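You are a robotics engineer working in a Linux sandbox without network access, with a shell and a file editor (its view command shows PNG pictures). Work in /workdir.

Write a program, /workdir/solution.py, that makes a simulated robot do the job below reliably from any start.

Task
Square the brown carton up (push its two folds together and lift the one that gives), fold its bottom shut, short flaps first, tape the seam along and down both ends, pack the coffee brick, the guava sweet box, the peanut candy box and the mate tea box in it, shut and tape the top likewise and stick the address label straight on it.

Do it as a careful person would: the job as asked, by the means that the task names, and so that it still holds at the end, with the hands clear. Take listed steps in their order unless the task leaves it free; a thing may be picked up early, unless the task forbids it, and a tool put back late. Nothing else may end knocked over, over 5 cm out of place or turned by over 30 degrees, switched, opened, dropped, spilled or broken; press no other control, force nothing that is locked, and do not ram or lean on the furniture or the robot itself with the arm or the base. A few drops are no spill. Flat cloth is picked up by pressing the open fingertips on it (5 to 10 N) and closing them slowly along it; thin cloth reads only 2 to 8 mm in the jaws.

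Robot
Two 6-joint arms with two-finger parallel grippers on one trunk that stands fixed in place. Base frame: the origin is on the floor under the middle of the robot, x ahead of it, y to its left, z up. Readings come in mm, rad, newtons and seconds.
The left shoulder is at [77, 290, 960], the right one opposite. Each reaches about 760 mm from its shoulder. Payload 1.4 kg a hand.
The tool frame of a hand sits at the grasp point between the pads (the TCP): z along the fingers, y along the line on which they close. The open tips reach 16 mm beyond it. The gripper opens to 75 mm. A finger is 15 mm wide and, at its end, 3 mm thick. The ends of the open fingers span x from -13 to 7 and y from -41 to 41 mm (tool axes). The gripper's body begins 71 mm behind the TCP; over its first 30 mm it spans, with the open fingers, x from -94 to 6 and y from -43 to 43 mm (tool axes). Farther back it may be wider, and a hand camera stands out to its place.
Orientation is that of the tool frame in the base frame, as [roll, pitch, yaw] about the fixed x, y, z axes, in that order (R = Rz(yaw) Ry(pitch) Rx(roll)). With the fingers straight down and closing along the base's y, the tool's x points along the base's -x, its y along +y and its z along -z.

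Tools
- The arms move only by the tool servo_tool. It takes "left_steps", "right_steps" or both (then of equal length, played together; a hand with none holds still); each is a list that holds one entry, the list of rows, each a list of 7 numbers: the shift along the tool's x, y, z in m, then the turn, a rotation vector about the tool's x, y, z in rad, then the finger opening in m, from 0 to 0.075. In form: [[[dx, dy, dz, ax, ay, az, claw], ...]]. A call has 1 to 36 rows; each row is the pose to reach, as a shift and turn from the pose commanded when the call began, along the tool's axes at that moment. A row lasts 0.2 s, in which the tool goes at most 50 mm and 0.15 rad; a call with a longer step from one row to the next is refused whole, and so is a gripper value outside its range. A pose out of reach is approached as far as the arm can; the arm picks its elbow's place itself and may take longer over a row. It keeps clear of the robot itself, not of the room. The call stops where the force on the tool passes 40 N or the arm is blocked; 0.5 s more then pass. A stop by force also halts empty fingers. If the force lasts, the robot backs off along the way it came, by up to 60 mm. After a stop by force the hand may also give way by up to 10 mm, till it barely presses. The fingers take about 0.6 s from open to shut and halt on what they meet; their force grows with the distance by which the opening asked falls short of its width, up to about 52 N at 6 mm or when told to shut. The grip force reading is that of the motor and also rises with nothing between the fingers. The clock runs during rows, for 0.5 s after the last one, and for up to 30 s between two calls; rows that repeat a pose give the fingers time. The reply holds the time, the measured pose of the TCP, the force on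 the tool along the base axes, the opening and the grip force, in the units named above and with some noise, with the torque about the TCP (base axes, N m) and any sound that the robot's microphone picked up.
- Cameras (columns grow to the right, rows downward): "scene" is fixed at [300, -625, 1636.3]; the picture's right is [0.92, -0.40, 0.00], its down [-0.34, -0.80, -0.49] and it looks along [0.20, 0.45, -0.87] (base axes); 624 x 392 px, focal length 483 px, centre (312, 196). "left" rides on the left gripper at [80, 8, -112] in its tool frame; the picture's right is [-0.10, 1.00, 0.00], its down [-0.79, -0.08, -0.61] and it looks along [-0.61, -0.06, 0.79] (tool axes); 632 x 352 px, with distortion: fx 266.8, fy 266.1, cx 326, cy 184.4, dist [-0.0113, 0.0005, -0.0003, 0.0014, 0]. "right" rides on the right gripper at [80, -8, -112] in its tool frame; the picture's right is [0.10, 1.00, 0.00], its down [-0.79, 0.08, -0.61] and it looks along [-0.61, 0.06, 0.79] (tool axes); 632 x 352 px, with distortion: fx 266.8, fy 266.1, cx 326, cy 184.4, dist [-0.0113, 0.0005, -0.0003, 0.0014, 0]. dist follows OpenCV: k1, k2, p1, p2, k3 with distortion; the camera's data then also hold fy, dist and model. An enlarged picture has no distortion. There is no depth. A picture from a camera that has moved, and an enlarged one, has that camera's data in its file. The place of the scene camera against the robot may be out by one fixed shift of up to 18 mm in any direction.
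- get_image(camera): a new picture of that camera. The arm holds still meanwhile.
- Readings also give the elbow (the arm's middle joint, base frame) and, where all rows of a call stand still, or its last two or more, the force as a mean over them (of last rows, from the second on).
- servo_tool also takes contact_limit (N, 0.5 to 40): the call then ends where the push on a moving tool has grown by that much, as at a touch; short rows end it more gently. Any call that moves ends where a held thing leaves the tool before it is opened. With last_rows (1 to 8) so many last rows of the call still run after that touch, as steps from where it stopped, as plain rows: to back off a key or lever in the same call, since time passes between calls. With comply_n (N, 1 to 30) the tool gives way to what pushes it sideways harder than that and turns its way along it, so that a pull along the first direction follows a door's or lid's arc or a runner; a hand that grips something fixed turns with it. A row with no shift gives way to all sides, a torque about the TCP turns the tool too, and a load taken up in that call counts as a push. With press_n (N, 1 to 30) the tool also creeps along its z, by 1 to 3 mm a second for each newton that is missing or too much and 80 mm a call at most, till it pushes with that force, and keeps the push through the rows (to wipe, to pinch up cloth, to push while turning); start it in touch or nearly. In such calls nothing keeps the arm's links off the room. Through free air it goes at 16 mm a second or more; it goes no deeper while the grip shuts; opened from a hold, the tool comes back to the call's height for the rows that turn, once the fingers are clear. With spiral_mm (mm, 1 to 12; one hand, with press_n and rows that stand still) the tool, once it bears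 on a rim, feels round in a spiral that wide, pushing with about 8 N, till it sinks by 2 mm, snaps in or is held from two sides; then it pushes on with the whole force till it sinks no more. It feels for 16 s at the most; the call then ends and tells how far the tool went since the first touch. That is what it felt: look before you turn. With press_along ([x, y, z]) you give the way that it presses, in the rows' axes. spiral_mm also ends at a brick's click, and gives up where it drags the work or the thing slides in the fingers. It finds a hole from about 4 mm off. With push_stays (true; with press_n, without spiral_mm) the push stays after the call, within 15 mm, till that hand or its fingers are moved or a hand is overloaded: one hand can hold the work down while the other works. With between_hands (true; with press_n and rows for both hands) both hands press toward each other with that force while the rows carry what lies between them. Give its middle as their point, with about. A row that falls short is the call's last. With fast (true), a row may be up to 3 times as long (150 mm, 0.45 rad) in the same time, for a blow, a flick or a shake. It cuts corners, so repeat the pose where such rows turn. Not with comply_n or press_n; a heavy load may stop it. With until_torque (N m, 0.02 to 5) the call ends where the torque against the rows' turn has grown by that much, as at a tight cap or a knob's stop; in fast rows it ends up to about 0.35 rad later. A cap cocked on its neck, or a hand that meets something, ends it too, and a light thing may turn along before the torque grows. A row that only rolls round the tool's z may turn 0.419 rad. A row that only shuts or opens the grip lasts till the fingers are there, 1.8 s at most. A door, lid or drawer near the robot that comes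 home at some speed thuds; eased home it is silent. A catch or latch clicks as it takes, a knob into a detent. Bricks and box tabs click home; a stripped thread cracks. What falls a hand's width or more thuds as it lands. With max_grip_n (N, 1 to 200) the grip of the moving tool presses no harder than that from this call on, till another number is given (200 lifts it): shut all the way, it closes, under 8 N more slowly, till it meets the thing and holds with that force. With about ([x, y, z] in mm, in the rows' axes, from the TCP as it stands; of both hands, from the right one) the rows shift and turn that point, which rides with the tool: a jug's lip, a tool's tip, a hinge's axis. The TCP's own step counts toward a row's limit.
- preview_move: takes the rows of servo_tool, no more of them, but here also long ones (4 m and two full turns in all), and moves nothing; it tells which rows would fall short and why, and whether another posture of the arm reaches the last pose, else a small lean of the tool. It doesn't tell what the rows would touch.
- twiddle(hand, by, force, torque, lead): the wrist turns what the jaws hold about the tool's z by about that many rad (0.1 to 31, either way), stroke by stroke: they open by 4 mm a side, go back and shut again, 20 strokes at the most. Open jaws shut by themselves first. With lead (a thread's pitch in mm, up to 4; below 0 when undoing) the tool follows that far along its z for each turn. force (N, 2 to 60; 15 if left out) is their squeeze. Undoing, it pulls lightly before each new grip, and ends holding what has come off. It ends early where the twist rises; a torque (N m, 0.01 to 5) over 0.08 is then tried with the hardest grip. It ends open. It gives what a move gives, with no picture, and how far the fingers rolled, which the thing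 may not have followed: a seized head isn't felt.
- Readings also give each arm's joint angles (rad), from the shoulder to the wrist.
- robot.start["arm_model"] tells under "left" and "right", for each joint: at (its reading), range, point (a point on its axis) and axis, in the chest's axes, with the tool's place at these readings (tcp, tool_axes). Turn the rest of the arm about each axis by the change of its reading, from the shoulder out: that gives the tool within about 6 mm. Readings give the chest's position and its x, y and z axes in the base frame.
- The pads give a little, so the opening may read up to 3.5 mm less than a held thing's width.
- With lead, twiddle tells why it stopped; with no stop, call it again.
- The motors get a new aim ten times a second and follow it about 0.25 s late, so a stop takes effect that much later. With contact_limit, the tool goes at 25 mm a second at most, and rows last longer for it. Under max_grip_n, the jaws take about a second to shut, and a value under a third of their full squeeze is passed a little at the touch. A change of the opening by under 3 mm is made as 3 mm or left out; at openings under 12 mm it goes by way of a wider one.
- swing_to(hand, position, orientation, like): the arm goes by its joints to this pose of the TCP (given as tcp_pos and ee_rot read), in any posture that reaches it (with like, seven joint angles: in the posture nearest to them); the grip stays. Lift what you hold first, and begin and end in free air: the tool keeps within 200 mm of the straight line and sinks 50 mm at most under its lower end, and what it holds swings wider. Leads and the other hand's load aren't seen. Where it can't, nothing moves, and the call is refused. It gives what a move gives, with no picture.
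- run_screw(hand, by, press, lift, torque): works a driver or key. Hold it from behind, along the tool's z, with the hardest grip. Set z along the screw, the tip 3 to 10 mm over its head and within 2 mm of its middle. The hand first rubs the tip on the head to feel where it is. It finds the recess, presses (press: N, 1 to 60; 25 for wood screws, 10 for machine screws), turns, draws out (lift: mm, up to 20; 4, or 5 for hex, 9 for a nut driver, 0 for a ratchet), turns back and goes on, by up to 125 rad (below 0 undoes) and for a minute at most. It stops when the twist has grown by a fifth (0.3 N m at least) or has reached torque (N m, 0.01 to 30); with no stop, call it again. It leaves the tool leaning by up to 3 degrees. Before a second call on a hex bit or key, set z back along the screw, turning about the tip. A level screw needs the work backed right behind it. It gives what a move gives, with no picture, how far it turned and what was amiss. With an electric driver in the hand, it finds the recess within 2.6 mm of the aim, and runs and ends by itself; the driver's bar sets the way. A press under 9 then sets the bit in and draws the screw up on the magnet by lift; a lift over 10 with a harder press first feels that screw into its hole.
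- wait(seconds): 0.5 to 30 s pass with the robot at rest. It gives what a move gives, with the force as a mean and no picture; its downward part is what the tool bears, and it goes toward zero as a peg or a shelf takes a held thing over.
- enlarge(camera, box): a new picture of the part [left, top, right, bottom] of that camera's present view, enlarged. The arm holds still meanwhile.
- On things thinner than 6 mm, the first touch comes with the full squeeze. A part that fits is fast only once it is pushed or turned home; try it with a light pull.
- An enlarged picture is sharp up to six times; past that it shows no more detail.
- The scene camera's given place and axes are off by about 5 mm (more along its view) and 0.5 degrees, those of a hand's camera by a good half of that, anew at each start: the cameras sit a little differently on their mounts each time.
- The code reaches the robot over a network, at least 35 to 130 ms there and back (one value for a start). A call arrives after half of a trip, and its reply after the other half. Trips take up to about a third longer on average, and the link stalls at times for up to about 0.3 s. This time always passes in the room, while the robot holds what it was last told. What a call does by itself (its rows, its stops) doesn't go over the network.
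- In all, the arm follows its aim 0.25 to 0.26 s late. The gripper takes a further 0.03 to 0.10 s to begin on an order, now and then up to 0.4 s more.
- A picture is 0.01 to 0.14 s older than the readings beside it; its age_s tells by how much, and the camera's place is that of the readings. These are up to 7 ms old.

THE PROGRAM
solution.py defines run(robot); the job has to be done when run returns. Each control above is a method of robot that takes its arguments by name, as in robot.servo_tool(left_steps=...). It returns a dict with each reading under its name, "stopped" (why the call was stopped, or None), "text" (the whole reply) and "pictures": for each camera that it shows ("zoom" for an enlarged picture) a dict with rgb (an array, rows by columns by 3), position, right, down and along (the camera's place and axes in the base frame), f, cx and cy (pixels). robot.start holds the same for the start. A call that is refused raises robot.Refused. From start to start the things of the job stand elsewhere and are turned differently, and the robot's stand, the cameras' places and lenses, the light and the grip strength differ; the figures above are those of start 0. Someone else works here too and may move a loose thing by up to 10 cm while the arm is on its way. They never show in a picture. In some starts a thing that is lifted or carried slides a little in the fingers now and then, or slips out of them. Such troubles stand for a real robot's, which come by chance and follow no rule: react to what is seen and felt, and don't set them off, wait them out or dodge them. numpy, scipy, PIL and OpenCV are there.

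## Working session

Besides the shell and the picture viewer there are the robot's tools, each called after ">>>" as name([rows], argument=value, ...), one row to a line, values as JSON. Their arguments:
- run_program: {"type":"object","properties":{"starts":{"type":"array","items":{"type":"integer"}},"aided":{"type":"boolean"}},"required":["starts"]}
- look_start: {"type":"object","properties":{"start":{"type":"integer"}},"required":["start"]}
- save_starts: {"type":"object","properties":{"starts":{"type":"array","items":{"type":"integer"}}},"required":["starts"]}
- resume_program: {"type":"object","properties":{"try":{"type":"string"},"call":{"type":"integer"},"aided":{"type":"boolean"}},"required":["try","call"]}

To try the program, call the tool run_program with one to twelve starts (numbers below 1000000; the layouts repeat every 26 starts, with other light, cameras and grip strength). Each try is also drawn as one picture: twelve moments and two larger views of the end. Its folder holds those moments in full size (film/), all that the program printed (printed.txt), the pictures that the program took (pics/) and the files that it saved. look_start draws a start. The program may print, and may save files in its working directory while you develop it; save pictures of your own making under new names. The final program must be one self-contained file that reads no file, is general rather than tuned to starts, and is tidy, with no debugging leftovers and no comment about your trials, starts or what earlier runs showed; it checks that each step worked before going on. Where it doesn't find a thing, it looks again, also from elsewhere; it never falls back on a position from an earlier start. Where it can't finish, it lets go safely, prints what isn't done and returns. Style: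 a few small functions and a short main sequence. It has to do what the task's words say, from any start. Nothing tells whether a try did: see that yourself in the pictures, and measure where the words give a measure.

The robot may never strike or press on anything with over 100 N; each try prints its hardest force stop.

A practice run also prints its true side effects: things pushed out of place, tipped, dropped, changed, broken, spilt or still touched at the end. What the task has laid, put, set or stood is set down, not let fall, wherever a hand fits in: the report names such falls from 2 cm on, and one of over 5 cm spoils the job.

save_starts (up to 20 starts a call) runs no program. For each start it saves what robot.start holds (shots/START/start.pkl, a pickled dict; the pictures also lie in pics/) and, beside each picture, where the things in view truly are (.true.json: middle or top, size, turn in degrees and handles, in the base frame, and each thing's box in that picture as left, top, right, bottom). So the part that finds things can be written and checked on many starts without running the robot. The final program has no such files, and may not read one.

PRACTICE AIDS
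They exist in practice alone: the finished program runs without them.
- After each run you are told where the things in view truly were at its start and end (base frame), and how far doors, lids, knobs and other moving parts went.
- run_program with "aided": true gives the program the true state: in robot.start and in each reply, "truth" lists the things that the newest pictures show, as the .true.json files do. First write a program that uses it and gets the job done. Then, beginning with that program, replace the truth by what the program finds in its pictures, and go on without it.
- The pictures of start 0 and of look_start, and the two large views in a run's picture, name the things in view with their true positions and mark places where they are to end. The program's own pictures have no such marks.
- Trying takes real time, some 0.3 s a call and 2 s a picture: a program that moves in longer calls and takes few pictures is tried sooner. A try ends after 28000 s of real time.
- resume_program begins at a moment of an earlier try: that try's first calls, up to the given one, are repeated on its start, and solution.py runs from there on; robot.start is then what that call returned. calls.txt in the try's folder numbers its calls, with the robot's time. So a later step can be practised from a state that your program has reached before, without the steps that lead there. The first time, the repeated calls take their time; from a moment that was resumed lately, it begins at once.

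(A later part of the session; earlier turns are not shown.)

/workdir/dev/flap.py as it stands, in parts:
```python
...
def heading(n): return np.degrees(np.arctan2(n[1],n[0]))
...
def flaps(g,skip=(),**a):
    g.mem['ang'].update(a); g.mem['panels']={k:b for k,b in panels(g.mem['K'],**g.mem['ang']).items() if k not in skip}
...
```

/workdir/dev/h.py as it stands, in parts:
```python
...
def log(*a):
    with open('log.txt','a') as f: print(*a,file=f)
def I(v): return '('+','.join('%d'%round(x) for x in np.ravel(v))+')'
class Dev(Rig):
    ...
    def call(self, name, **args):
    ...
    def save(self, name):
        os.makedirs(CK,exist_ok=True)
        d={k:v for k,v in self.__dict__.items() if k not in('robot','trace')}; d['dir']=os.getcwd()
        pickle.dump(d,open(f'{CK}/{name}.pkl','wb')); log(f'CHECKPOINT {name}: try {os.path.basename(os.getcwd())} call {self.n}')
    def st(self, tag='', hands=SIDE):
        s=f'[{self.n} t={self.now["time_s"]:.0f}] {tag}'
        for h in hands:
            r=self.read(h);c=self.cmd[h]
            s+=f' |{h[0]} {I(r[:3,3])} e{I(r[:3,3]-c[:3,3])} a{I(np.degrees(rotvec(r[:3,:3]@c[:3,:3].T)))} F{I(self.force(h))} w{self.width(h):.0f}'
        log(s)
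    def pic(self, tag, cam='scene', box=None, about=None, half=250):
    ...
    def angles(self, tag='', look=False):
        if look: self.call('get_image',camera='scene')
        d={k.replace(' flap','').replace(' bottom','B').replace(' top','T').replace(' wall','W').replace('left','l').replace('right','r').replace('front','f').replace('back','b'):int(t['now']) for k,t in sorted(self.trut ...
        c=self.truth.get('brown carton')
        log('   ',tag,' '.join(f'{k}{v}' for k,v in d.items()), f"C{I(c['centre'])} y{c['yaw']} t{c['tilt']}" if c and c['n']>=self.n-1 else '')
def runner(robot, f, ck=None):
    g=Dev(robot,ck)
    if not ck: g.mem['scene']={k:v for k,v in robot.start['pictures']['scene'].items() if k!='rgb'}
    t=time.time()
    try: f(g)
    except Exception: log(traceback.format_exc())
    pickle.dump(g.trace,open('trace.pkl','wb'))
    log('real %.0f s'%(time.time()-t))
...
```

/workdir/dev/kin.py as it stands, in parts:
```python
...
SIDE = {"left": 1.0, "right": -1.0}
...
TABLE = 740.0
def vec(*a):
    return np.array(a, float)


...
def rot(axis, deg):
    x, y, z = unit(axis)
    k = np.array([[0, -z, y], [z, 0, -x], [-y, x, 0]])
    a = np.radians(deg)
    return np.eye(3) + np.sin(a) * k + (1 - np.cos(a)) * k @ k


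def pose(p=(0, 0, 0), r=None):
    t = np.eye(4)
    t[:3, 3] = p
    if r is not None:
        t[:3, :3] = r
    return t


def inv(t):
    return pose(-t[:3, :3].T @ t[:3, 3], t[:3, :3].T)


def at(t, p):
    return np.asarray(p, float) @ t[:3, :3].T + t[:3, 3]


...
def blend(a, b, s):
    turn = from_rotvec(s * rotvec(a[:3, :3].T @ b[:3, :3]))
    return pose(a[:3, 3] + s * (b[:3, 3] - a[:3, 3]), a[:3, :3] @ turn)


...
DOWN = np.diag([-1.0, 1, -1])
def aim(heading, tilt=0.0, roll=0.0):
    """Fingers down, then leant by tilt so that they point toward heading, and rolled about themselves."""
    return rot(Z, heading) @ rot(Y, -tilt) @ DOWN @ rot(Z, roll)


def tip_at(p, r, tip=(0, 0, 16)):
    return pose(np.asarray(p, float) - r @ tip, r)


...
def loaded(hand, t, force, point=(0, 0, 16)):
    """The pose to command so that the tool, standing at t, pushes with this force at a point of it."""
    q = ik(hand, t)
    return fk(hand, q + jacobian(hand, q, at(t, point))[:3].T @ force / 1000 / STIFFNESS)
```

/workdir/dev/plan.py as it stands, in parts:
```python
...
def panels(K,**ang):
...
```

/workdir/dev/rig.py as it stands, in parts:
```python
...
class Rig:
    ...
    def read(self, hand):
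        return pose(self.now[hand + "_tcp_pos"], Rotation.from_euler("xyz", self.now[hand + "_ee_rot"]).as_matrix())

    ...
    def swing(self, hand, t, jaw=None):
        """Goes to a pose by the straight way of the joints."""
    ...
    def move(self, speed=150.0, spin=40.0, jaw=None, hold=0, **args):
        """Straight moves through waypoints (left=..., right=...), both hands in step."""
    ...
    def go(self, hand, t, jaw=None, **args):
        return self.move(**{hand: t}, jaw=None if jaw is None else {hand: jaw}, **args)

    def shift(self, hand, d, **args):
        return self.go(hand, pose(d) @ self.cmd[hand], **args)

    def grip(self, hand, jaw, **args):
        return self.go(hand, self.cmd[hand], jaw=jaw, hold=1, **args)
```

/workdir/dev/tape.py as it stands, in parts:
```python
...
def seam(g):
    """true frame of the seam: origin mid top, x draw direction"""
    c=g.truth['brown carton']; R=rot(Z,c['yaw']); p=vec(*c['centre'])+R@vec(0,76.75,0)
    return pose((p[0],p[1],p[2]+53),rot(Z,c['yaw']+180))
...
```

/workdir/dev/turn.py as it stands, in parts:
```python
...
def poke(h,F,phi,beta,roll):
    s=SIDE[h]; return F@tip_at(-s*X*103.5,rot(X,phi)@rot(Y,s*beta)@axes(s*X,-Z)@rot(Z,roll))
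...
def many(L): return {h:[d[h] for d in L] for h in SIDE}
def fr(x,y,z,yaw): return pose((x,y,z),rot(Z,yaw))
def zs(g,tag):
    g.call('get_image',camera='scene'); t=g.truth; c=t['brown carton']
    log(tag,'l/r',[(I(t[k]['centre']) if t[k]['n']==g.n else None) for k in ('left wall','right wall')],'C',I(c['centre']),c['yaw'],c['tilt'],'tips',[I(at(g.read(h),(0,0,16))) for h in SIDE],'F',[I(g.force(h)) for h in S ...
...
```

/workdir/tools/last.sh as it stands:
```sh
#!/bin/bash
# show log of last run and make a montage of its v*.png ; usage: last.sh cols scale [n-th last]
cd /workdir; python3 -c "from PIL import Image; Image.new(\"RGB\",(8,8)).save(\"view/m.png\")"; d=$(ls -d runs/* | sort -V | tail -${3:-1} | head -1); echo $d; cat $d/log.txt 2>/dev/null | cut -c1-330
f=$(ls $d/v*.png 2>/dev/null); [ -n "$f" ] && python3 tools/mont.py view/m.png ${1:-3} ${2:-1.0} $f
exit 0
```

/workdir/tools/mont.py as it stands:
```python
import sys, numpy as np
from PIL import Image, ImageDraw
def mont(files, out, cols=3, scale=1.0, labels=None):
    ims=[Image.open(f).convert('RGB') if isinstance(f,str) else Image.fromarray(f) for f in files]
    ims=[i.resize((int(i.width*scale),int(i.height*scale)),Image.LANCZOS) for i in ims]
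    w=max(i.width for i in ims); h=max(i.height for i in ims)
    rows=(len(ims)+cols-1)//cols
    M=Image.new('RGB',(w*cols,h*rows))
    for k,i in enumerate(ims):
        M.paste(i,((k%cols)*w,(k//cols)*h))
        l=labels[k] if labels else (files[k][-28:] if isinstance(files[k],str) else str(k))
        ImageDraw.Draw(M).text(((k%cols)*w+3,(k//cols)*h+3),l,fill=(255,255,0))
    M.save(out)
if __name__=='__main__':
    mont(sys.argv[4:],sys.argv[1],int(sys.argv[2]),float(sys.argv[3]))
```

>>> resume_program(try="065_start17", call=302, aided=true)

```text
start 17: the program ran to its end; ended at 410 s after 58 calls; force stops 0; side effects: none; picture: runs/069_start17/film.png
truly, at the start (base frame, mm): brown carton middle [487.0, -77.0, 742.0], turned -91.0 degrees; coffee brick middle [372.0, 210.0, 764.0], turned -85.0 degrees; brown carton inside top [442.0, -76.0, 818.0], turned -91.0 degrees; guava sweet box middle [378.0, 110.0, 761.0], turned -90.0 degrees; peanut candy box middle [458.0, 214.0, 763.0], turned -88.0 degrees; mate tea box middle [464.0, 115.0, 764.0], turned -84.0 degrees; address label middle [576.0, 105.0, 815.0], turned -91.0 degrees; pantry tray middle [418.0, 162.0, 746.0], turned -87.0 degrees; brown carton left bottom flap middle [403.0, -50.0, 748.0], turned to 0.0 degrees (shut 90.0, open 0.0); brown carton front bottom flap middle [398.0, -75.0, 742.0], turned to 0.0 degrees (shut 90.0, open 0.0); label feeder middle [609.0, 105.0, 777.0], turned -91.0 degrees; brown carton left wall middle [487.0, -52.0, 748.0], turned to 2.0 degrees (shut 90.0, open 0.0); brown carton back bottom flap middle [395.0, -225.0, 751.0], turned to 0.0 degrees (shut 90.0, open 0.0); brown carton right bottom flap middle [398.0,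 -250.0, 744.0], turned to -0.0 degrees (shut 90.0, open 0.0); brown carton left top flap middle [572.0, -54.0, 748.0], turned to 0.0 degrees (shut 90.0, open 0.0); brown carton back wall middle [484.0, -227.0, 751.0], turned to 178.0 degrees (shut 90.0, open 0.0)
truly, at the end (base frame, mm): brown carton middle [354.0, -207.0, 866.0], turned -79.0 degrees; brown carton inside top [430.0, -192.0, 911.0], turned -79.0 degrees; guava sweet box middle [378.0, 110.0, 761.0], turned -90.0 degrees; peanut candy box middle [458.0, 214.0, 763.0], turned -88.0 degrees; mate tea box middle [464.0, 115.0, 764.0], turned -84.0 degrees; address label middle [576.0, 105.0, 815.0], turned -91.0 degrees; brown carton left bottom flap middle [417.0, -133.0, 913.0], turned to 89.9 degrees (shut 90.0, open 0.0); brown carton right bottom flap middle [444.0, -258.0, 913.0], turned to 89.9 degrees (shut 90.0, open 0.0); brown carton left wall middle [412.0, -95.0, 866.0], turned to 87.4 degrees (shut 90.0, open 0.0); brown carton right wall middle [450.0, -296.0, 866.0], turned to 87.4 degrees (shut 90.0, open 0.0); brown carton front bottom flap middle [392.0, -200.0, 918.0], turned to 88.8 degrees (shut 90.0, open 0.0); brown carton back bottom flap middle [469.0, -192.0, 917.0], turned to 90.2 degrees (shut 90.0, open 0.0); brown carton right top flap middle [449.0, -296.0, 782.0], turned to 0.0 degrees (shut 90.0, open 0.0); brown carton left top flap middle [412.0, -96.0, 782.0], turned to 0.0 degrees (shut 90.0, open 0.0); brown carton back wall middle [507.0, -184.0, 866.0], turned to 92.6 degrees (shut 90.0, open 0.0); brown carton front top flap middle [355.0, -207.0, 778.0], turned to 0.1 degrees (shut 90.0, open 0.0)
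truly, parts that move: brown carton left bottom flap turns from 90 (shut) to 0 (open) degrees: 0 at the start, 0 to 90 on the way, 89.9 at the end; brown carton front bottom flap turns from 90 (shut) to 0 (open) degrees: 0 at the start, 0 to 88.8 on the way, 88.8 at the end; brown carton left wall turns from 90 (shut) to 0 (open) degrees: 2 at the start, 2 to 87.4 on the way, 87.4 at the end; brown carton back bottom flap turns from 90 (shut) to 0 (open) degrees: 0 at the start, 0 to 90.3 on the way, 90.2 at the end; brown carton right bottom flap turns from 90 (shut) to 0 (open) degrees: -0 at the start, -0 to 90 on the way, 89.9 at the end; brown carton left top flap turns from 90 (shut) to 0 (open) degrees: 0 at the start, 0 to 0 on the way, 0 at the end; brown carton back wall turns from 90 (shut) to 0 (open) degrees: 178 at the start, 92.6 to 178 on the way, 92.6 at the end; brown carton front top flap turns from 90 (shut) to 0 (open) degrees: 0.8 at the start, 0 to 0.8 on the way, 0.1 at the end
```

```bash
cd /workdir && tools/last.sh 2 1.0
```

```text
runs/069_start17
yaw l/r ['(420,-99,866)', '(430,-302,866)'] C (348,-201,866) -87.0 90 tips ['(408,-77,864)', '(416,-322,867)'] F ['(2,-2,-2)', '(0,1,1)']
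CHECKPOINT q0: try 069_start17 call 312
0 top [[0.2, -0.1, -1.6], [-0.9, 0.9, -0.2]] [888, 890]
0 20 [[-0.4, 0.4, 1.0], [-0.2, -0.3, 1.3]] [871, 872]
0 40 [[-0.7, 0.5, 0.9], [-0.3, 0.3, 0.9]] [851, 852]
0 50 [[0.2, 0.1, 1.4], [-0.9, 0.9, 1.0]] [841, 842]
slid l/r ['(420,-99,866)', '(430,-302,866)'] C (348,-201,866) -87.0 90 tips ['(417,-78,841)', '(431,-315,842)'] F ['(0,0,1)', '(-1,1,1)']
10 top [[-2.3, 8.8, 0.5], [0.0, -7.0, -0.3]] [897, 892]
10 20 [[-0.5, 7.4, 1.2], [0.0, -6.7, 0.7]] [874, 874]
10 40 [[-0.2, 7.2, 1.3], [0.4, -6.6, 1.0]] [854, 854]
10 50 [[-0.3, 7.4, 1.4], [0.0, -6.5, 1.1]] [844, 844]
slid l/r ['(415,-96,866)', '(439,-298,866)'] C (350,-203,866) -83.0 90 tips ['(415,-96,844)', '(428,-296,844)'] F ['(0,7,1)', '(0,-6,1)']
22 top [[-3.8, 20.7, 1.4], [2.1, -18.9, -1.1]] [903, 895]
22 20 [[-2.3, 20.1, 4.8], [1.2, -18.2, 0.8]] [882, 876]
22 40 [[-1.4, 19.2, 4.0], [0.5, -16.9, 0.9]] [862, 856]
22 50 [[-2.4, 20.6, 5.1], [0.9, -18.5, 1.0]] [853, 846]
slid l/r ['(419,-97,866)', '(443,-299,866)'] C (355,-204,866) -83.0 90 tips ['(415,-100,853)', '(430,-295,846)'] F ['(-2,21,5)', '(1,-18,1)']
sq l/r ['(415,-95,866)', '(448,-296,866)'] C (355,-205,866) -80.0 90 tips ['(373,-101,871)', '(397,-299,861)'] F ['(-4,14,3)', '(2,-12,-2)']
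10 l/r ['(414,-95,866)', '(450,-296,866)'] C (356,-206,866) -80.0 90 tips ['(373,-102,876)', '(398,-300,870)'] F ['(-2,10,-2)', '(2,-10,-1)']
20 l/r ['(414,-95,866)', '(450,-295,866)'] C (356,-206,866) -80.0 90 tips ['(373,-102,885)', '(398,-299,880)'] F ['(-1,9,-2)', '(2,-10,-1)']
30 l/r ['(414,-95,866)', '(450,-296,866)'] C (356,-206,866) -80.0 90 tips ['(373,-102,896)', '(398,-300,890)'] F ['(-1,10,-3)', '(2,-11,-1)']
40 l/r ['(414,-95,866)', '(450,-295,867)'] C (356,-206,866) -80.0 90 tips ['(372,-102,906)', '(398,-299,900)'] F ['(-2,10,-2)', '(2,-10,-2)']
50 l/r ['(412,-96,866)', '(450,-296,866)'] C (355,-207,866) -79.0 90 tips ['(372,-104,918)', '(396,-296,914)'] F ['(0,4,-2)', '(2,-4,-1)']
60 l/r ['(412,-95,866)', '(450,-296,866)'] C (354,-207,866) -79.0 90 tips ['(375,-112,942)', '(391,-290,927)'] F ['(0,-1,-2)', '(0,0,-2)']
real 107 s
```

```bash
cd /workdir
cat > solution.py <<'E'
import sys; sys.path.insert(0,'/workdir/dev')
from turn import *
import h as H
def main(g):
    g.mem['panels']={}
    for phi,beta,roll,jaw in ((30,30,0,0),(30,12,0,0),(30,0,0,0),(30,-12,0,0),(30,30,0,14),(60,30,0,60),(30,30,0,0)):
        g.call('get_image',camera='scene'); F=fr(425,-200,865,-87) if H.DRY else fr(*seam(g)[:2,3],865,g.truth['brown carton']['yaw']); x=F[:3,0]
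        def B(f,gap=0,up=0): return dict(left=loaded('left',pose(Z*up-x*gap)@poke('left',F,phi,beta,roll),x*f),right=loaded('right',pose(x*gap)@poke('right',F,45,45,180),-x*f))
        def z(): g.call('get_image',camera='scene'); return g.truth['left wall']['centre'][2],round(at(g.read('left'),(0,0,16))[2])
        g.move(**B(0,15),jaw=dict(left=jaw)); g.move(**B(10),speed=30); a=z(); g.move(**B(10,0,25),speed=30); b=z(); g.call('wait',seconds=2); log(phi,beta,roll,jaw,a,b,z(),g.truth['brown carton']['yaw'])
        g.move(**B(10),speed=40); g.move(**B(0,15),speed=40)
def run(robot): runner(robot,main,'q0')
E
python3 tools/dry.py 17 q0
```

```text
!! reach left [ -7. -21.]
!! reach left [-20. -20. -19. -18. -18.]
!! reach left [-17. -17. -16. -15. -15.]
!! reach left [-16. -16. -17. -18.]
!! reach left [-18. -19. -20. -21.]
!! reach left [-5. 10. 24. 36. 47. 52.]
dry ok, sim time 69
```

```bash
cd /workdir && sed -i 's/(30,-12,0,0),/(60,-8,0,0),/' solution.py && python3 tools/dry.py 17 q0 && sed -i 's/(60,-8,0,0),//' solution.py && python3 tools/dry.py 17 q0
```

```text
!! reach left [ 2. -2. -5. -8.]
!! reach left [-8. -7. -7. -6. -6.]
!! reach left [-5. -4. -4. -3. -2.]
!! reach left [-3. -4. -5. -6.]
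!! reach left [-6. -7. -7. -8.]
dry ok, sim time 70

dry ok, sim time 60
```

>>> resume_program(try="069_start17", call=312, aided=true)

```text
start 17: the program ran to its end; ended at 429 s after 60 calls; force stops 0; side effects: none; picture: runs/070_start17/film.png
truly, at the start (base frame, mm): brown carton middle [487.0, -77.0, 742.0], turned -91.0 degrees; coffee brick middle [372.0, 210.0, 764.0], turned -85.0 degrees; brown carton inside top [442.0, -76.0, 818.0], turned -91.0 degrees; guava sweet box middle [378.0, 110.0, 761.0], turned -90.0 degrees; peanut candy box middle [458.0, 214.0, 763.0], turned -88.0 degrees; mate tea box middle [464.0, 115.0, 764.0], turned -84.0 degrees; address label middle [576.0, 105.0, 815.0], turned -91.0 degrees; pantry tray middle [418.0, 162.0, 746.0], turned -87.0 degrees; brown carton left bottom flap middle [403.0, -50.0, 748.0], turned to 0.0 degrees (shut 90.0, open 0.0); brown carton front bottom flap middle [398.0, -75.0, 742.0], turned to 0.0 degrees (shut 90.0, open 0.0); label feeder middle [609.0, 105.0, 777.0], turned -91.0 degrees; brown carton left wall middle [487.0, -52.0, 748.0], turned to 2.0 degrees (shut 90.0, open 0.0); brown carton back bottom flap middle [395.0, -225.0, 751.0], turned to 0.0 degrees (shut 90.0, open 0.0); brown carton right bottom flap middle [398.0, -250.0, 744.0], turned to -0.0 degrees (shut 90.0, open 0.0); brown carton left top flap middle [572.0, -54.0, 748.0], turned to 0.0 degrees (shut 90.0, open 0.0); brown carton back wall middle [484.0, -227.0, 751.0], turned to 178.0 degrees (shut 90.0, open 0.0)
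truly, at the end (base frame, mm): brown carton middle [375.0, -208.0, 866.0], turned -62.0 degrees; coffee brick middle [372.0, 210.0, 764.0], turned -85.0 degrees; brown carton inside top [442.0, -171.0, 911.0], turned -62.0 degrees; guava sweet box middle [378.0, 110.0, 761.0], turned -90.0 degrees; peanut candy box middle [458.0, 214.0, 763.0], turned -88.0 degrees; mate tea box middle [464.0, 115.0, 764.0], turned -84.0 degrees; address label middle [576.0, 105.0, 815.0], turned -91.0 degrees; brown carton left wall middle [396.0, -85.0, 866.0], turned to 87.4 degrees (shut 90.0, open 0.0); brown carton right wall middle [493.0, -264.0, 866.0], turned to 87.4 degrees (shut 90.0, open 0.0); brown carton right bottom flap middle [476.0, -230.0, 913.0], turned to 89.8 degrees (shut 90.0, open 0.0); brown carton left bottom flap middle [412.0, -119.0, 913.0], turned to 89.8 degrees (shut 90.0, open 0.0); brown carton left top flap middle [396.0, -85.0, 782.0], turned to 0.0 degrees (shut 90.0, open 0.0); brown carton right top flap middle [492.0, -264.0, 782.0], turned to 0.0 degrees (shut 90.0, open 0.0); brown carton back bottom flap middle [480.0, -159.0, 917.0], turned to 90.1 degrees (shut 90.0, open 0.0); brown carton front bottom flap middle [409.0, -190.0, 918.0], turned to 88.7 degrees (shut 90.0, open 0.0); brown carton back wall middle [513.0, -141.0, 866.0], turned to 92.6 degrees (shut 90.0, open 0.0)
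truly, parts that move: brown carton left bottom flap turns from 90 (shut) to 0 (open) degrees: 0 at the start, 0 to 90 on the way, 89.8 at the end; brown carton front bottom flap turns from 90 (shut) to 0 (open) degrees: 0 at the start, 0 to 88.8 on the way, 88.7 at the end; brown carton left wall turns from 90 (shut) to 0 (open) degrees: 2 at the start, 2 to 87.4 on the way, 87.4 at the end; brown carton back bottom flap turns from 90 (shut) to 0 (open) degrees: 0 at the start, 0 to 90.3 on the way, 90.1 at the end; brown carton right bottom flap turns from 90 (shut) to 0 (open) degrees: -0 at the start, -0 to 90 on the way, 89.8 at the end; brown carton left top flap turns from 90 (shut) to 0 (open) degrees: 0 at the start, 0 to 0 on the way, 0 at the end; brown carton back wall turns from 90 (shut) to 0 (open) degrees: 178 at the start, 92.6 to 178 on the way, 92.6 at the end; brown carton front top flap turns from 90 (shut) to 0 (open) degrees: 0.8 at the start, 0.3 to 0.8 on the way, 0.3 at the end
```

```bash
cd /workdir && tools/last.sh 2 1.0
```

```text
runs/070_start17
30 30 0 0 (866.0, 873) (873.0, 896) (873.0, 895) -83.0
30 12 0 0 (866.0, 873) (890.0, 898) (890.0, 897) -79.0
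!! reach left [13.  0.]
!! reach left [0. 1. 1. 1. 1.]
30 0 0 0 (866.0, 871) (888.0, 893) (888.0, 893) -78.0
!! reach left [1. 1. 0. 0.]
30 30 0 14 (866.0, 872) (871.0, 893) (871.0, 893) -72.0
60 30 0 60 (866.0, 873) (879.0, 888) (879.0, 887) -63.0
30 30 0 0 (866.0, 872) (880.0, 897) (880.0, 897) -61.0
real 110 s
```

```bash
cd /workdir
cat >> dev/turn.py <<'E'
def quarter(g,c,yaw,f=13,beta=10,phi=55,jaw=60):
    P=vec(0,-15,0); z0=868; w0,w1=vec(60,68,205),vec(45,45,180)
    C=fr(*c,z0,yaw); F0=C@pose(P)
    def B(F,a=0,f=0,gap=0,back=0,w=w1):
        x=F[:3,0]; return dict(left=loaded('left',pose(-x*gap)@poke('left',F,phi-a,beta,0)@pose(-Z*back),x*f),right=loaded('right',pose(x*gap)@poke('right',F,*w)@pose(-Z*back),-x*f))
    g.mem['panels']={'box':(C@pose((0,0,-37)),vec(103.5,78.5,90))}
    for h in SIDE: g.swing(h,B(F0,0,0,22,10,w0)[h],jaw=jaw if h=='left' else 0)
    g.move(**B(F0,0,0,20,0,w0)); g.mem['panels']={}; g.move(**B(F0,0,f,w=w0),speed=30); zs(g,'squeeze')
    F1=fr(420,-220,z0,-85)
    g.move(**many([B(blend(F0,F1,s),0,f,w=w0+s*(w1-w0)) for s in (.25,.5,.75,1)]),speed=80,spin=30); zs(g,'yaw')
    def F(a,up): r=np.radians(a); return fr(420+a*0.65,-220,TABLE+(z0-TABLE)*np.cos(r)+(78.5-P[1])*np.sin(r)+up,-85)
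    for A in ((0,),(10,20,30),(40,50,60),(70,80,90)):
        g.move(**many([B(F(a,18),a,f) for a in A]),speed=70,spin=30); zs(g,A[-1])
    g.pic('s',about=(430,-200,850),half=200)
    assert g.truth['brown carton']['tilt']>150 or __import__('h').DRY
    g.move(**B(F(90,-2),90,f),speed=40); zs(g,'down'); g.move(**B(F(90,0),90,0,25),speed=40); zs(g,'free'); g.move(**B(F(90,60),90,0,30))
E
cat > solution.py <<'E'
import sys; sys.path.insert(0,'/workdir/dev')
from turn import *
def main(g):
    g.mem['panels']={}; g.mem['skip']=[]
    g.call('get_image',camera='scene'); S=seam(g); yaw=g.truth['brown carton']['yaw']
    g.swing('left',tip_at((330,0,980),aim(-45,30))); g.swing('right',tip_at((430,-430,960),aim(30,20)))
    quarter(g,S[:2,3],yaw)
    g.pic('s',about=S[:3,3],half=200); g.save('q1')
def run(robot): runner(robot,main,'t7')
E
python3 tools/dry.py 17 t7
```

```text
!! near 306 left box -2
!! near 324 right roll 4
dry ok, sim time 29
```

```bash
cd /workdir && sed -i "s/g.swing('left',tip_at((330,0,980),aim(-45,30)))/g.swing('left',tip_at((310,-60,930),aim(-45,60)))/" solution.py && python3 tools/dry.py 17 t7
```

```text
!! near 324 right roll 4
dry ok, sim time 29
```

>>> resume_program(try="065_start17", call=302, aided=true)

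```text
start 17: the program ran to its end; ended at 371 s after 25 calls; force stops 0; side effects: none; picture: runs/071_start17/film.png
truly, at the start (base frame, mm): brown carton middle [487.0, -77.0, 742.0], turned -91.0 degrees; coffee brick middle [372.0, 210.0, 764.0], turned -85.0 degrees; brown carton inside top [442.0, -76.0, 818.0], turned -91.0 degrees; guava sweet box middle [378.0, 110.0, 761.0], turned -90.0 degrees; peanut candy box middle [458.0, 214.0, 763.0], turned -88.0 degrees; mate tea box middle [464.0, 115.0, 764.0], turned -84.0 degrees; address label middle [576.0, 105.0, 815.0], turned -91.0 degrees; pantry tray middle [418.0, 162.0, 746.0], turned -87.0 degrees; brown carton left bottom flap middle [403.0, -50.0, 748.0], turned to 0.0 degrees (shut 90.0, open 0.0); brown carton front bottom flap middle [398.0, -75.0, 742.0], turned to 0.0 degrees (shut 90.0, open 0.0); label feeder middle [609.0, 105.0, 777.0], turned -91.0 degrees; brown carton left wall middle [487.0, -52.0, 748.0], turned to 2.0 degrees (shut 90.0, open 0.0); brown carton back bottom flap middle [395.0, -225.0, 751.0], turned to 0.0 degrees (shut 90.0, open 0.0); brown carton right bottom flap middle [398.0, -250.0, 744.0], turned to -0.0 degrees (shut 90.0, open 0.0); brown carton left top flap middle [572.0, -54.0, 748.0], turned to 0.0 degrees (shut 90.0, open 0.0); brown carton back wall middle [484.0, -227.0, 751.0], turned to 178.0 degrees (shut 90.0, open 0.0)
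truly, at the end (base frame, mm): brown carton middle [471.0, -219.0, 895.0], turned -82.0 degrees; coffee brick middle [372.0, 210.0, 764.0], turned -85.0 degrees; guava sweet box middle [378.0, 110.0, 761.0], turned -90.0 degrees; peanut candy box middle [458.0, 214.0, 763.0], turned -88.0 degrees; mate tea box middle [464.0, 115.0, 764.0], turned -84.0 degrees; address label middle [576.0, 105.0, 815.0], turned -91.0 degrees; brown carton left wall middle [458.0, -121.0, 818.0], turned to 87.4 degrees (shut 90.0, open 0.0); brown carton right wall middle [485.0, -323.0, 818.0], turned to 87.4 degrees (shut 90.0, open 0.0); brown carton left bottom flap middle [509.0, -153.0, 820.0], turned to 89.9 degrees (shut 90.0, open 0.0); brown carton right top flap middle [400.0, -334.0, 819.0], turned to 0.0 degrees (shut 90.0, open 0.0); brown carton left top flap middle [374.0, -132.0, 818.0], turned to 0.0 degrees (shut 90.0, open 0.0); brown carton front bottom flap middle [522.0, -212.0, 857.0], turned to 88.8 degrees (shut 90.0, open 0.0); brown carton front top flap middle [383.0, -230.0, 895.0], turned to 0.1 degrees (shut 90.0, open 0.0); brown carton back bottom flap middle [522.0, -219.0, 780.0], turned to 90.2 degrees (shut 90.0, open 0.0); red tape gun middle [463.0, -552.0, 769.0], turned 30.0 degrees; brown carton back wall middle [472.0, -225.0, 742.0], turned to 92.6 degrees (shut 90.0, open 0.0)
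truly, parts that move: brown carton left bottom flap turns from 90 (shut) to 0 (open) degrees: 0 at the start, 0 to 90 on the way, 89.9 at the end; brown carton front bottom flap turns from 90 (shut) to 0 (open) degrees: 0 at the start, 0 to 88.8 on the way, 88.8 at the end; brown carton left wall turns from 90 (shut) to 0 (open) degrees: 2 at the start, 2 to 87.5 on the way, 87.4 at the end; brown carton back bottom flap turns from 90 (shut) to 0 (open) degrees: 0 at the start, 0 to 90.3 on the way, 90.2 at the end; brown carton right bottom flap turns from 90 (shut) to 0 (open) degrees: -0 at the start, -0 to 90 on the way, 89.9 at the end; brown carton left top flap turns from 90 (shut) to 0 (open) degrees: 0 at the start, 0 to 0 on the way, 0 at the end; brown carton back wall turns from 90 (shut) to 0 (open) degrees: 178 at the start, 92.6 to 178 on the way, 92.6 at the end; brown carton front top flap turns from 90 (shut) to 0 (open) degrees: 0.8 at the start, -0.8 to 1.4 on the way, 0.1 at the end
```

```bash
cd /workdir && tools/last.sh 2 1.0
```

```text
runs/071_start17
squeeze l/r ['(375,-141,866)', '(528,-276,867)'] C (398,-264,867) -41.0 90 tips ['(362,-157,879)', '(517,-286,865)'] F ['(-10,9,4)', '(9,-6,-1)']
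yaw l/r ['(434,-115,867)', '(471,-315,870)'] C (376,-225,868) -80.0 90 tips ['(411,-119,880)', '(427,-317,871)'] F ['(-3,10,2)', '(1,-11,-1)']
0 l/r ['(430,-115,871)', '(464,-316,868)'] C (371,-225,871) -81.0 91 tips ['(407,-121,887)', '(429,-318,887)'] F ['(1,7,-3)', '(2,-9,-1)']
30 l/r ['(443,-116,893)', '(474,-318,888)'] C (392,-225,928) -81.0 119 tips ['(429,-120,918)', '(447,-318,918)'] F ['(-1,8,-3)', '(0,-7,0)']
60 l/r ['(454,-118,882)', '(481,-319,872)'] C (428,-224,942) -82.0 148 tips ['(451,-120,909)', '(466,-318,908)'] F ['(-3,11,0)', '(0,-8,1)']
90 l/r ['(460,-119,829)', '(485,-321,819)'] C (472,-221,901) -83.0 177 tips ['(468,-119,852)', '(484,-318,857)'] F ['(-3,11,1)', '(-2,-8,1)']
down l/r ['(458,-121,818)', '(484,-323,818)'] C (471,-219,895) -82.0 180 tips ['(466,-120,840)', '(486,-319,838)'] F ['(-3,12,5)', '(0,-9,2)']
free l/r ['(458,-121,818)', '(485,-323,818)'] C (471,-219,895) -82.0 180 tips ['(469,-93,830)', '(492,-348,837)'] F ['(2,-1,-1)', '(-2,2,1)']
CHECKPOINT q1: try 071_start17 call 327
real 40 s
```

View /workdir/view/m.png

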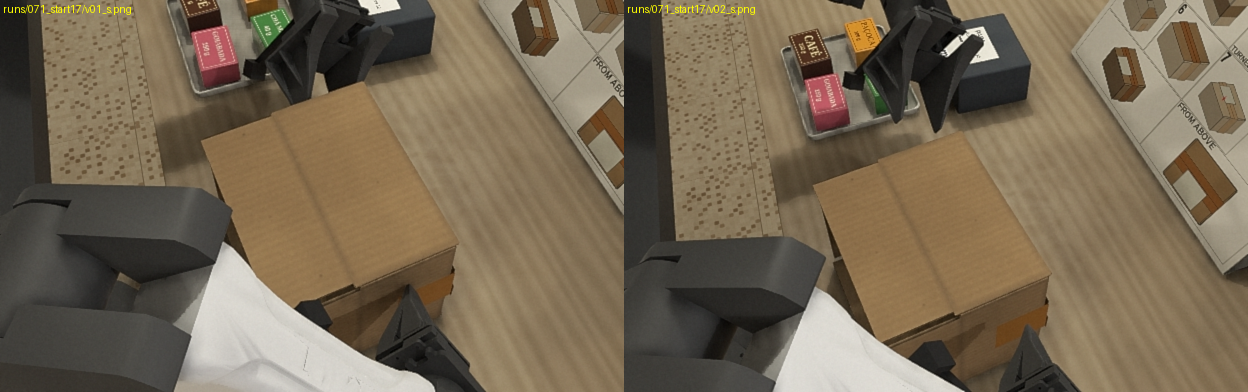

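```bash
cd /workdir
for r in 042 044 049 060; do echo "== $r"; cat runs/${r}_start17/solution.py; done; cat tools/s_pinch.py | head -12
```

```text
== 042
import sys; sys.path.insert(0,'/workdir/dev'); sys.path.insert(0,'/workdir/tools')
from h import *
from s_pinch import grasp
def main(g):
    c=g.truth['brown carton']; g.mem['skip']=[]
    K=tube(*c['centre'][:2],c['yaw'],0)@pose((12,0,0)); G=grasp(-5,52,1,d=14); G0=pose(G[:3,3],rot(X,-12)@G[:3,:3])
    g.mem['panels']=panels(K); g.go('right',tip_at((330,-480,980),DOWN))
    g.swing('left',K@pose((-130,-45,90))@G0); g.go('left',K@pose((-30,-45,30))@G0,jaw=30); g.angles(look=True); g.go('left',K@pose((0,-40,5))@G0,jaw=30); g.go('left',K@pose((0,0,2))@G0,speed=60); g.st('at',['left']); g.pic('l','left')
    g.grip('left',0); g.st('shut',['left']); g.angles(look=True)
    g.mem['panels']=None; g.shift('left',Z*60,speed=50); g.st('lift',['left']); g.angles(look=True); g.call('wait',seconds=3); g.angles(look=True)
    x0,y0=K[:2,3]
    for a in (20,40,60,75,90):
        s=a/90; g.go('left',tube(x0+s*(450-x0),y0+s*(-190-y0),c['yaw']+s*(-45-c['yaw']),a,12)@G,speed=100,spin=30); g.st(a,['left']); g.angles(look=True)
    g.shift('left',-Z*12,speed=40); g.angles(look=True); g.pic('s',about=(450,-190,850)); g.save('pin0')
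    g.grip('left',25); g.shift('left',Z*45,speed=50); g.angles('free',look=True); g.save('up0')
def run(robot): runner(robot,main,'sq3')
== 044
import sys; sys.path.insert(0,'/workdir/dev')
from flap import *
def above(T,d):
    p=at(T,(0,0,16))+Z*d; return tip_at(p,leant('right',p,T[:3,:3],room=8))
def fold(g,side,*par):
    K=standing(g); S=short_stroke(K,side,'B',*par); T0=S[0][1]
    g.swing('right',above(T0,48)); g.go('right',above(T0,48),jaw=40); g.go('right',T0,speed=60); g.grip('right',0); g.angles('pinched',look=True)
    for part in (S[1:6],S[6:7],S[7:11],S[11:14],S[14:]):
        for a,T,j in part: g.go('right',T,jaw=j,spin=35) if len(part)==1 else None
        if len(part)>1: g.go('right',[T for a,T,j in part],spin=35,speed=60)
        g.st(part[-1][0],['right']); g.angles(look=True)
    g.pic('s',about=K[:3,3]+Z*50,half=150)
    g.go('right',[T for a,T,j in S[-2:9:-1]]+[above(S[10][1],90)],speed=80); g.angles('free',look=True)
def main(g):
    g.go('left',pose(Z*45)@g.cmd['left'],jaw=25) if g.grip('left',25) is not None else None; g.swing('left',tip_at((380,150,950),DOWN))
    fold(g,'r',1,15,-30,10,0); g.save('f1')
    fold(g,'l',-1,-30,15,0,0); g.save('f2')
def run(robot): runner(robot,main,'pin0')
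== 049
import sys; sys.path.insert(0,'/workdir/dev')
from flap import *
def main(g):
    K=standing(g); G=pinch(0,25,1)
    take(g,'right',flap_frame(K,'f','B',0)@G); g.mem['panels']=None
    K=tube(420,-200,-88,90); g.go('right',flap_frame(K,'f','B',0)@G,speed=50,spin=20); drop(g,'right'); K=dry_set(g,K); g.angles()
    S=dict(left='l',right='r'); y=heading(K[:3,0])
    def W(h,a): return (y+np.interp(a,(20,90),(10,6)) if h=='left' else y+np.interp(a,(20,80),(165,178)),np.interp(a,(20,90,140),(45,40,34)),0)
    def Q(h,a,off=7): return P(K,S[h],a,W(h,a),np.interp(a,(60,100),(52,46)),0,off)
    for h in ('right','left'): g.swing(h,up(h,Q(h,22,24),45))
    g.move(**{h:up(h,Q(h,22,24),45) for h in SIDE},jaw=dict(left=0,right=0)); g.move(**{h:Q(h,22,22) for h in SIDE}); flaps(g,skip=['lB','rB'])
    for A in ((30,40,50,60),(70,80,90,100),(110,120),(130,140),(147,)):
        g.move(**{h:[Q(h,a) for a in A] for h in SIDE},speed=60); g.st(A[-1]); g.angles(look=True); need(g,rB=(min(A[-1]-30,110),200))
    g.pic('s',about=K[:3,3]+Z*50,half=150)
    g.move(**{h:[Q(h,a) for a in (135,120,105,90,70)]+[up(h,Q(h,70),75)] for h in SIDE},speed=80); g.angles('free',look=True); g.save('f3')
    K=dry_set(g,K,lB=80,rB=80); W=dict(left=(-15,60,90),right=(75,40,30)); S=dict(left='f',right='b')
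    for h in ('right','left'): g.swing(h,up(h,P(K,S[h],0,W[h],58,off=22),42))
    g.move(**{h:P(K,S[h],0,W[h],58,off=22) for h in SIDE}); flaps(g,skip=['fB','bB'])
    for A in ((0,10,20,30),(40,50,60),(70,80,95)):
        g.move(**{h:[P(K,S[h],a,W[h],58 if a<50 else 45) for a in A] for h in SIDE},speed=60); g.st(A[-1]); g.angles(look=True); need(g,bB=(A[-1]-35,200))
    g.pic('s',about=K[:3,3]+Z*50,half=150); g.save('f4')
    g.move(**{h:[P(K,S[h],a,W[h],45,off=12) for a in (70,50,30)] for h in SIDE},speed=60); g.angles('free',look=True)
def run(robot): runner(robot,main,'f2')
== 060
import sys; sys.path.insert(0,'/workdir/dev')
from tape import *
def main(g):
    K=standing(g); y=heading(K[:3,0])
    palm=tip_at(at(K,(-44,-49,-18)),aim(y+180,45,180),(-5,0,16))
    g.swing('left',pose(Z*30)@side(K,'b',0,55),jaw=36); g.go('left',side(K,'b',0,45)); g.go('left',side(K,'b',0),speed=60); g.grip('left',0)
    g.swing('right',pose(Z*95)@palm); flaps(g,skip=['lB','rB','bB']); g.go('right',palm,speed=60)
    g.go('left',[side(K,'b',a) for a in range(0,41,10)],spin=30)
    g.go('right',pose(Z*100)@palm,speed=80); g.go('right',up('right',pose(K[:3,0]*140+Z*60)@palm,0))
    g.go('left',[side(K,'b',a) for a in range(50,96,15)],spin=30); g.st(95,['left']); g.angles(look=True)
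    g.go('left',[side(K,'b',a) for a in (80,65,50,42)],spin=35); g.grip('left',25); g.go('left',side(K,'b',42,45)); g.angles('free',look=True)
    K=dry_set(g,K,bB=40,lB=87,rB=87)
    g.swing('left',side(K,'f',0,45),jaw=36); g.go('left',side(K,'f',0),speed=60); g.grip('left',0); flaps(g,skip=['fB'])
    g.go('left',[side(K,'f',a) for a in range(5,96,15)],spin=30); g.st(95,['left']); g.angles(look=True)
    g.go('left',[side(K,'f',a) for a in (80,65,50,42)],spin=35); g.mem['panels']={}
    K2=tube(450,-210,-48,90)
    g.go('left',[side(blend(K,K2,s),'f',42) for s in (.25,.5,.75,1)],speed=60,spin=25); g.angles('turned',look=True)
    g.grip('left',25); g.go('left',side(K2,'f',42,45)); g.angles('free',look=True)
    K=dry_set(g,K2,fB=40); y=heading(K[:3,0])
    R=aim(y,55,0); p=at(K,(-62,-54,0)); flaps(g,skip=['fB','bB'])
    g.swing('left',tip_at(p+Z*80,R),jaw=75); g.go('left',tip_at(p+Z*40,R),speed=40); g.angles(look=True)
    g.go('left',tip_at(p+Z*15,R),speed=30,jaw=55); g.go('left',loaded('left',tip_at(p+Z*2,R),-Z*12),speed=30); g.st('held',['left']); g.angles(look=True); need(g,fB=(80,99),bB=(80,99))
    g.mem['panels']={}; K=dry_set(g,K,fB=90,bB=90); top=at(K,(0,-54,0)); y=heading(K[:3,0])
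    G=gun_truth(g); g.mem['skip']=['red tape gun']
    N=pose((-50,-17,-2),aim(0,0)); V=pose((-50,-17,-2),aim(180,-15))
    g.swing('right',up('right',G@N,130),jaw=60); g.go('right',up('right',G@N,50)); g.go('right',G@N,speed=80); g.grip('right',0); hold_gun(g,G)
    G2=pose((450,-540,769),rot(Z,45))
    g.go('right',[carry(g,pose(Z*20)@G),carry(g,pose(Z*20)@G2)],speed=80); g.go('right',G2@N,speed=40); g.grip('right',60); free_gun(g)
    g.go('right',up('right',G2@N,60)); g.swing('right',pose(Z*70)@G2@V); g.pic('g','right'); G2=gun_truth(g) if not h.DRY else G2; g.mem['G2']=G2
    g.go('right',pose(Z*60)@G2@V); g.go('right',G2@V,speed=60); g.grip('right',0); hold_gun(g,G2)
    g.go('right',carry(g,pose(Z*160)@G2),speed=100)
    g.swing('right',carry(g,gun_pose(top+K[:3,0]*165-Z*10,y+180,8))); g.st('hang',['right']); g.pic('s',about=top,half=200); log(g.truth['red tape gun']); g.pic('l','left')
    log('model',(g.read('right')@g.mem['hold'])[:3,3]); g.save('t4')
import h
def run(robot): runner(robot,main,'f3')
import sys; sys.path.insert(0,'/workdir/dev')
from plan import *
def grasp(x0,dl,sg,d=12,side=None):
    if side is None:
        z=vec(np.sin(np.radians(dl)),np.cos(np.radians(dl)),0); y=Z*sg
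        return pose((x0,-126.5+d,76.75),np.column_stack([np.cross(y,z),y,z]))
    z=vec(0,np.cos(np.radians(dl)),-np.sin(np.radians(dl))); y=X*sg
    return pose((side*101.75,-123+d,x0),np.column_stack([np.cross(y,z),y,z]))
def lying(x,y,yaw): return pose((x,y,818.5),rot(Z,yaw))
def standing(x,y,yaw): return pose((x,y,866.5),rot(Z,yaw)@rot(X,-90))
if __name__=='__main__':
  for hand in SIDE:
```

```bash
cd /workdir && cat > dev/pack.py <<'E'
from turn import *
import h as H
GOODS=['guava sweet box','peanut candy box','coffee brick','mate tea box']
def shut_tube(x,y,yaw,a,up=0):
    r=np.radians(a); return pose((x,y,TABLE+up+54.5*np.sin(r)+78.5*np.cos(r)),rot(Z,yaw)@rot(X,-a))
def grasp(x0,dl,d=14): return pose((x0,-126.5+d,76.75),(lambda z:np.column_stack([np.cross(Z,z),Z,z]))(vec(np.sin(np.radians(dl)),np.cos(np.radians(dl)),0)))
def upright(g,plan=None):
    if H.DRY: K=plan if plan is not None else g.mem['K']
    else:
        g.call('get_image',camera='scene'); c=g.truth['brown carton']; p=vec(*c['centre'])+rot(Z,c['yaw'])@vec(3,-76.75,0); K=shut_tube(p[0],p[1],c['yaw'],90)
        sw=dict(l='l',r='r',f='b',b='f')
        g.mem['ang']={sw[k[0]]+'B':t['now'] for k,t in g.truth.items() if 'top flap' in k}
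    g.mem['K']=K; g.mem['ang'].update(lT=90,rT=90,fT=90,bT=90); flaps(g); return K
def hand(c,tau,lean=0):
    return rot(c,lean)@aim(heading(-c),-tau,0)
E
cat > solution.py <<'E'
import sys; sys.path.insert(0,'/workdir/dev')
from pack import *
def main(g):
    g.mem['panels']={}; c=g.truth['brown carton']; x0,y0=c['centre'][:2]
    K=shut_tube(x0,y0,c['yaw'],0); G=grasp(-5,52); G0=pose(G[:3,3],rot(X,-12)@G[:3,:3])
    g.mem['panels']=panels(K,lT=90,rT=90,fT=90,bT=90); g.swing('right',tip_at((330,-480,980),DOWN))
    g.go('left',pose(Z*60)@g.cmd['left'])
    g.swing('left',K@pose((-130,-45,90))@G0); g.go('left',K@pose((-30,-45,30))@G0,jaw=30); g.go('left',K@pose((0,-40,5))@G0,jaw=30); g.go('left',K@pose((0,0,2))@G0,speed=60)
    g.grip('left',0); g.st('shut',['left']); g.angles(look=True); g.mem['panels']=None
    for a in (0,20,40,60,75,90):
        s=a/90; g.go('left',shut_tube(x0+s*(430-x0),y0+s*(-250-y0),c['yaw']+s*s*(-125-c['yaw']),a,22 if a<90 else 12)@G,speed=100,spin=30); g.st(a,['left']); g.angles(look=True)
    K=shut_tube(430,-250,-125,90); g.go('left',pose(-Z*2)@K@G,speed=40); g.grip('left',25); g.shift('left',Z*45,speed=50); g.angles('free',look=True); g.save('up1')
    g.mem['ang']={}; K=upright(g,K); u=K[:3,0]; v=np.cross(Z,u); log(I(K[:3,3]),heading(u))
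    for name,(sx,sy) in zip(['guava sweet box','mate tea box','coffee brick','peanut candy box'],((-1,1),(-1,-1),(1,1),(1,-1))):
        t=g.truth[name]; a=rot(Z,t['yaw'])@X; a=a*np.sign(a[1]); hgt=t['size'][2]; top=vec(*t['centre'])+Z*hgt/2; g.mem['skip']=[name,'pantry tray']
        T=tip_at(top-Z*15,hand(a,15))
        g.swing('left',pose(Z*130)@T,jaw=68); g.go('left',pose(Z*35)@T); g.go('left',T,speed=60); g.grip('left',0,max_grip_n=14); g.st(name,['left']); g.go('left',pose(Z*190)@T,speed=120)
        R=hand(u*sx,20,0); R=rot(u,sy*6)@R
        P=tip_at(vec(*K[:2,3],747+8+hgt-15)+u*sx*46+v*sy*34,R); A=pose(Z*190-u*sx*35-v*sy*20)@P
        g.swing('left',A); g.go('left',pose(Z*70-u*sx*12-v*sy*8)@P,speed=100); g.angles(look=True); g.go('left',P,speed=50); g.st('placed',['left']); g.pic('l','left'); log(I(at(inv(pose(K[:3,3],rot(Z,heading(u)))),g.truth[name]['centre'])),g.truth[name]['yaw'],g.truth[name].get('tilt'))
        g.grip('left',t['size'][1]+9); g.go('left',[pose(Z*70-u*sx*12-v*sy*8)@P,A],speed=100); K=upright(g); g.angles(); log(I(at(inv(pose(K[:3,3],rot(Z,heading(u)))),g.truth[name]['centre'])),g.truth[name]['yaw'],g.truth[name].get('tilt'))
    g.swing('left',tip_at((350,100,980),aim(-30,10))); g.pic('s',about=K[:3,3],half=170); g.save('packed')
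def run(robot): runner(robot,main,'q1')
E
python3 tools/dry.py 17 q1; python3 - <<'E'
import pickle
d=pickle.load(open('/workdir/ck/q1.pkl','rb'))
for k in ('coffee brick','guava sweet box','mate tea box','peanut candy box','address label','pantry tray'): print(d['truth'][k])
E
```

```text
!! near 334 left bB -2
!! reach left [-90. -90. -90. -90.]
!! reach left [-90. -90. -90. -90.]
!! reach left [-90. -90.]
!! reach left [-90. -90.]
!! reach left [-90. -90. -90. -90. -90.]
Traceback (most recent call last):
  File "/workdir/dev/h.py", line 99, in runner
    try: f(g)
         ~^^^
  File "/workdir/solution.py", line 17, in main
    g.swing('left',pose(Z*130)@T,jaw=68); g.go('left',pose(Z*35)@T); g.go('left',T,speed=60); g.grip('left',0,max_grip_n=14); g.st(name,['left']); g.go('left',pose(Z*190)@T,speed=120)
    ~~~~~~~^^^^^^^^^^^^^^^^^^^^^^^^^^^^^
  File "/workdir/dev/rig.py", line 35, in swing
    way = [fk(hand, a + s * (b - a)) for s in np.linspace(0, 1, 41)]
                             ~~^~~
TypeError: unsupported operand type(s) for -: 'float' and 'NoneType'

real 1 s

dry ok, sim time 25
{'name': 'coffee brick', 'centre': [372.0, 210.0, 764.0], 'size': [75.0, 48.0, 40.0], 'yaw': -85.0, 'tilt': 0, 'foot_top_z': [744.0, 784.0], 'n': 327}
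{'name': 'guava sweet box', 'centre': [378.0, 110.0, 761.0], 'size': [75.0, 50.0, 34.0], 'yaw': -90.0, 'tilt': 0, 'foot_top_z': [744.0, 778.0], 'n': 327}
{'name': 'mate tea box', 'centre': [464.0, 115.0, 764.0], 'size': [70.0, 50.0, 40.0], 'yaw': -84.0, 'tilt': 0, 'foot_top_z': [744.0, 784.0], 'n': 327}
{'name': 'peanut candy box', 'centre': [458.0, 214.0, 763.0], 'size': [72.0, 46.0, 38.0], 'yaw': -88.0, 'tilt': 0, 'foot_top_z': [744.0, 782.0], 'n': 327}
{'name': 'address label', 'centre': [576.0, 105.0, 815.0], 'size': [70.0, 100.0, 0.0], 'yaw': -91.0, 'tilt': 0, 'foot_top_z': [814.0, 816.0], 'n': 327}
{'name': 'pantry tray', 'centre': [418.0, 162.0, 746.0], 'size': [200.0, 170.0, 12.0], 'yaw': -87.0, 'tilt': 0, 'foot_top_z': [740.0, 752.0], 'n': 300}
```

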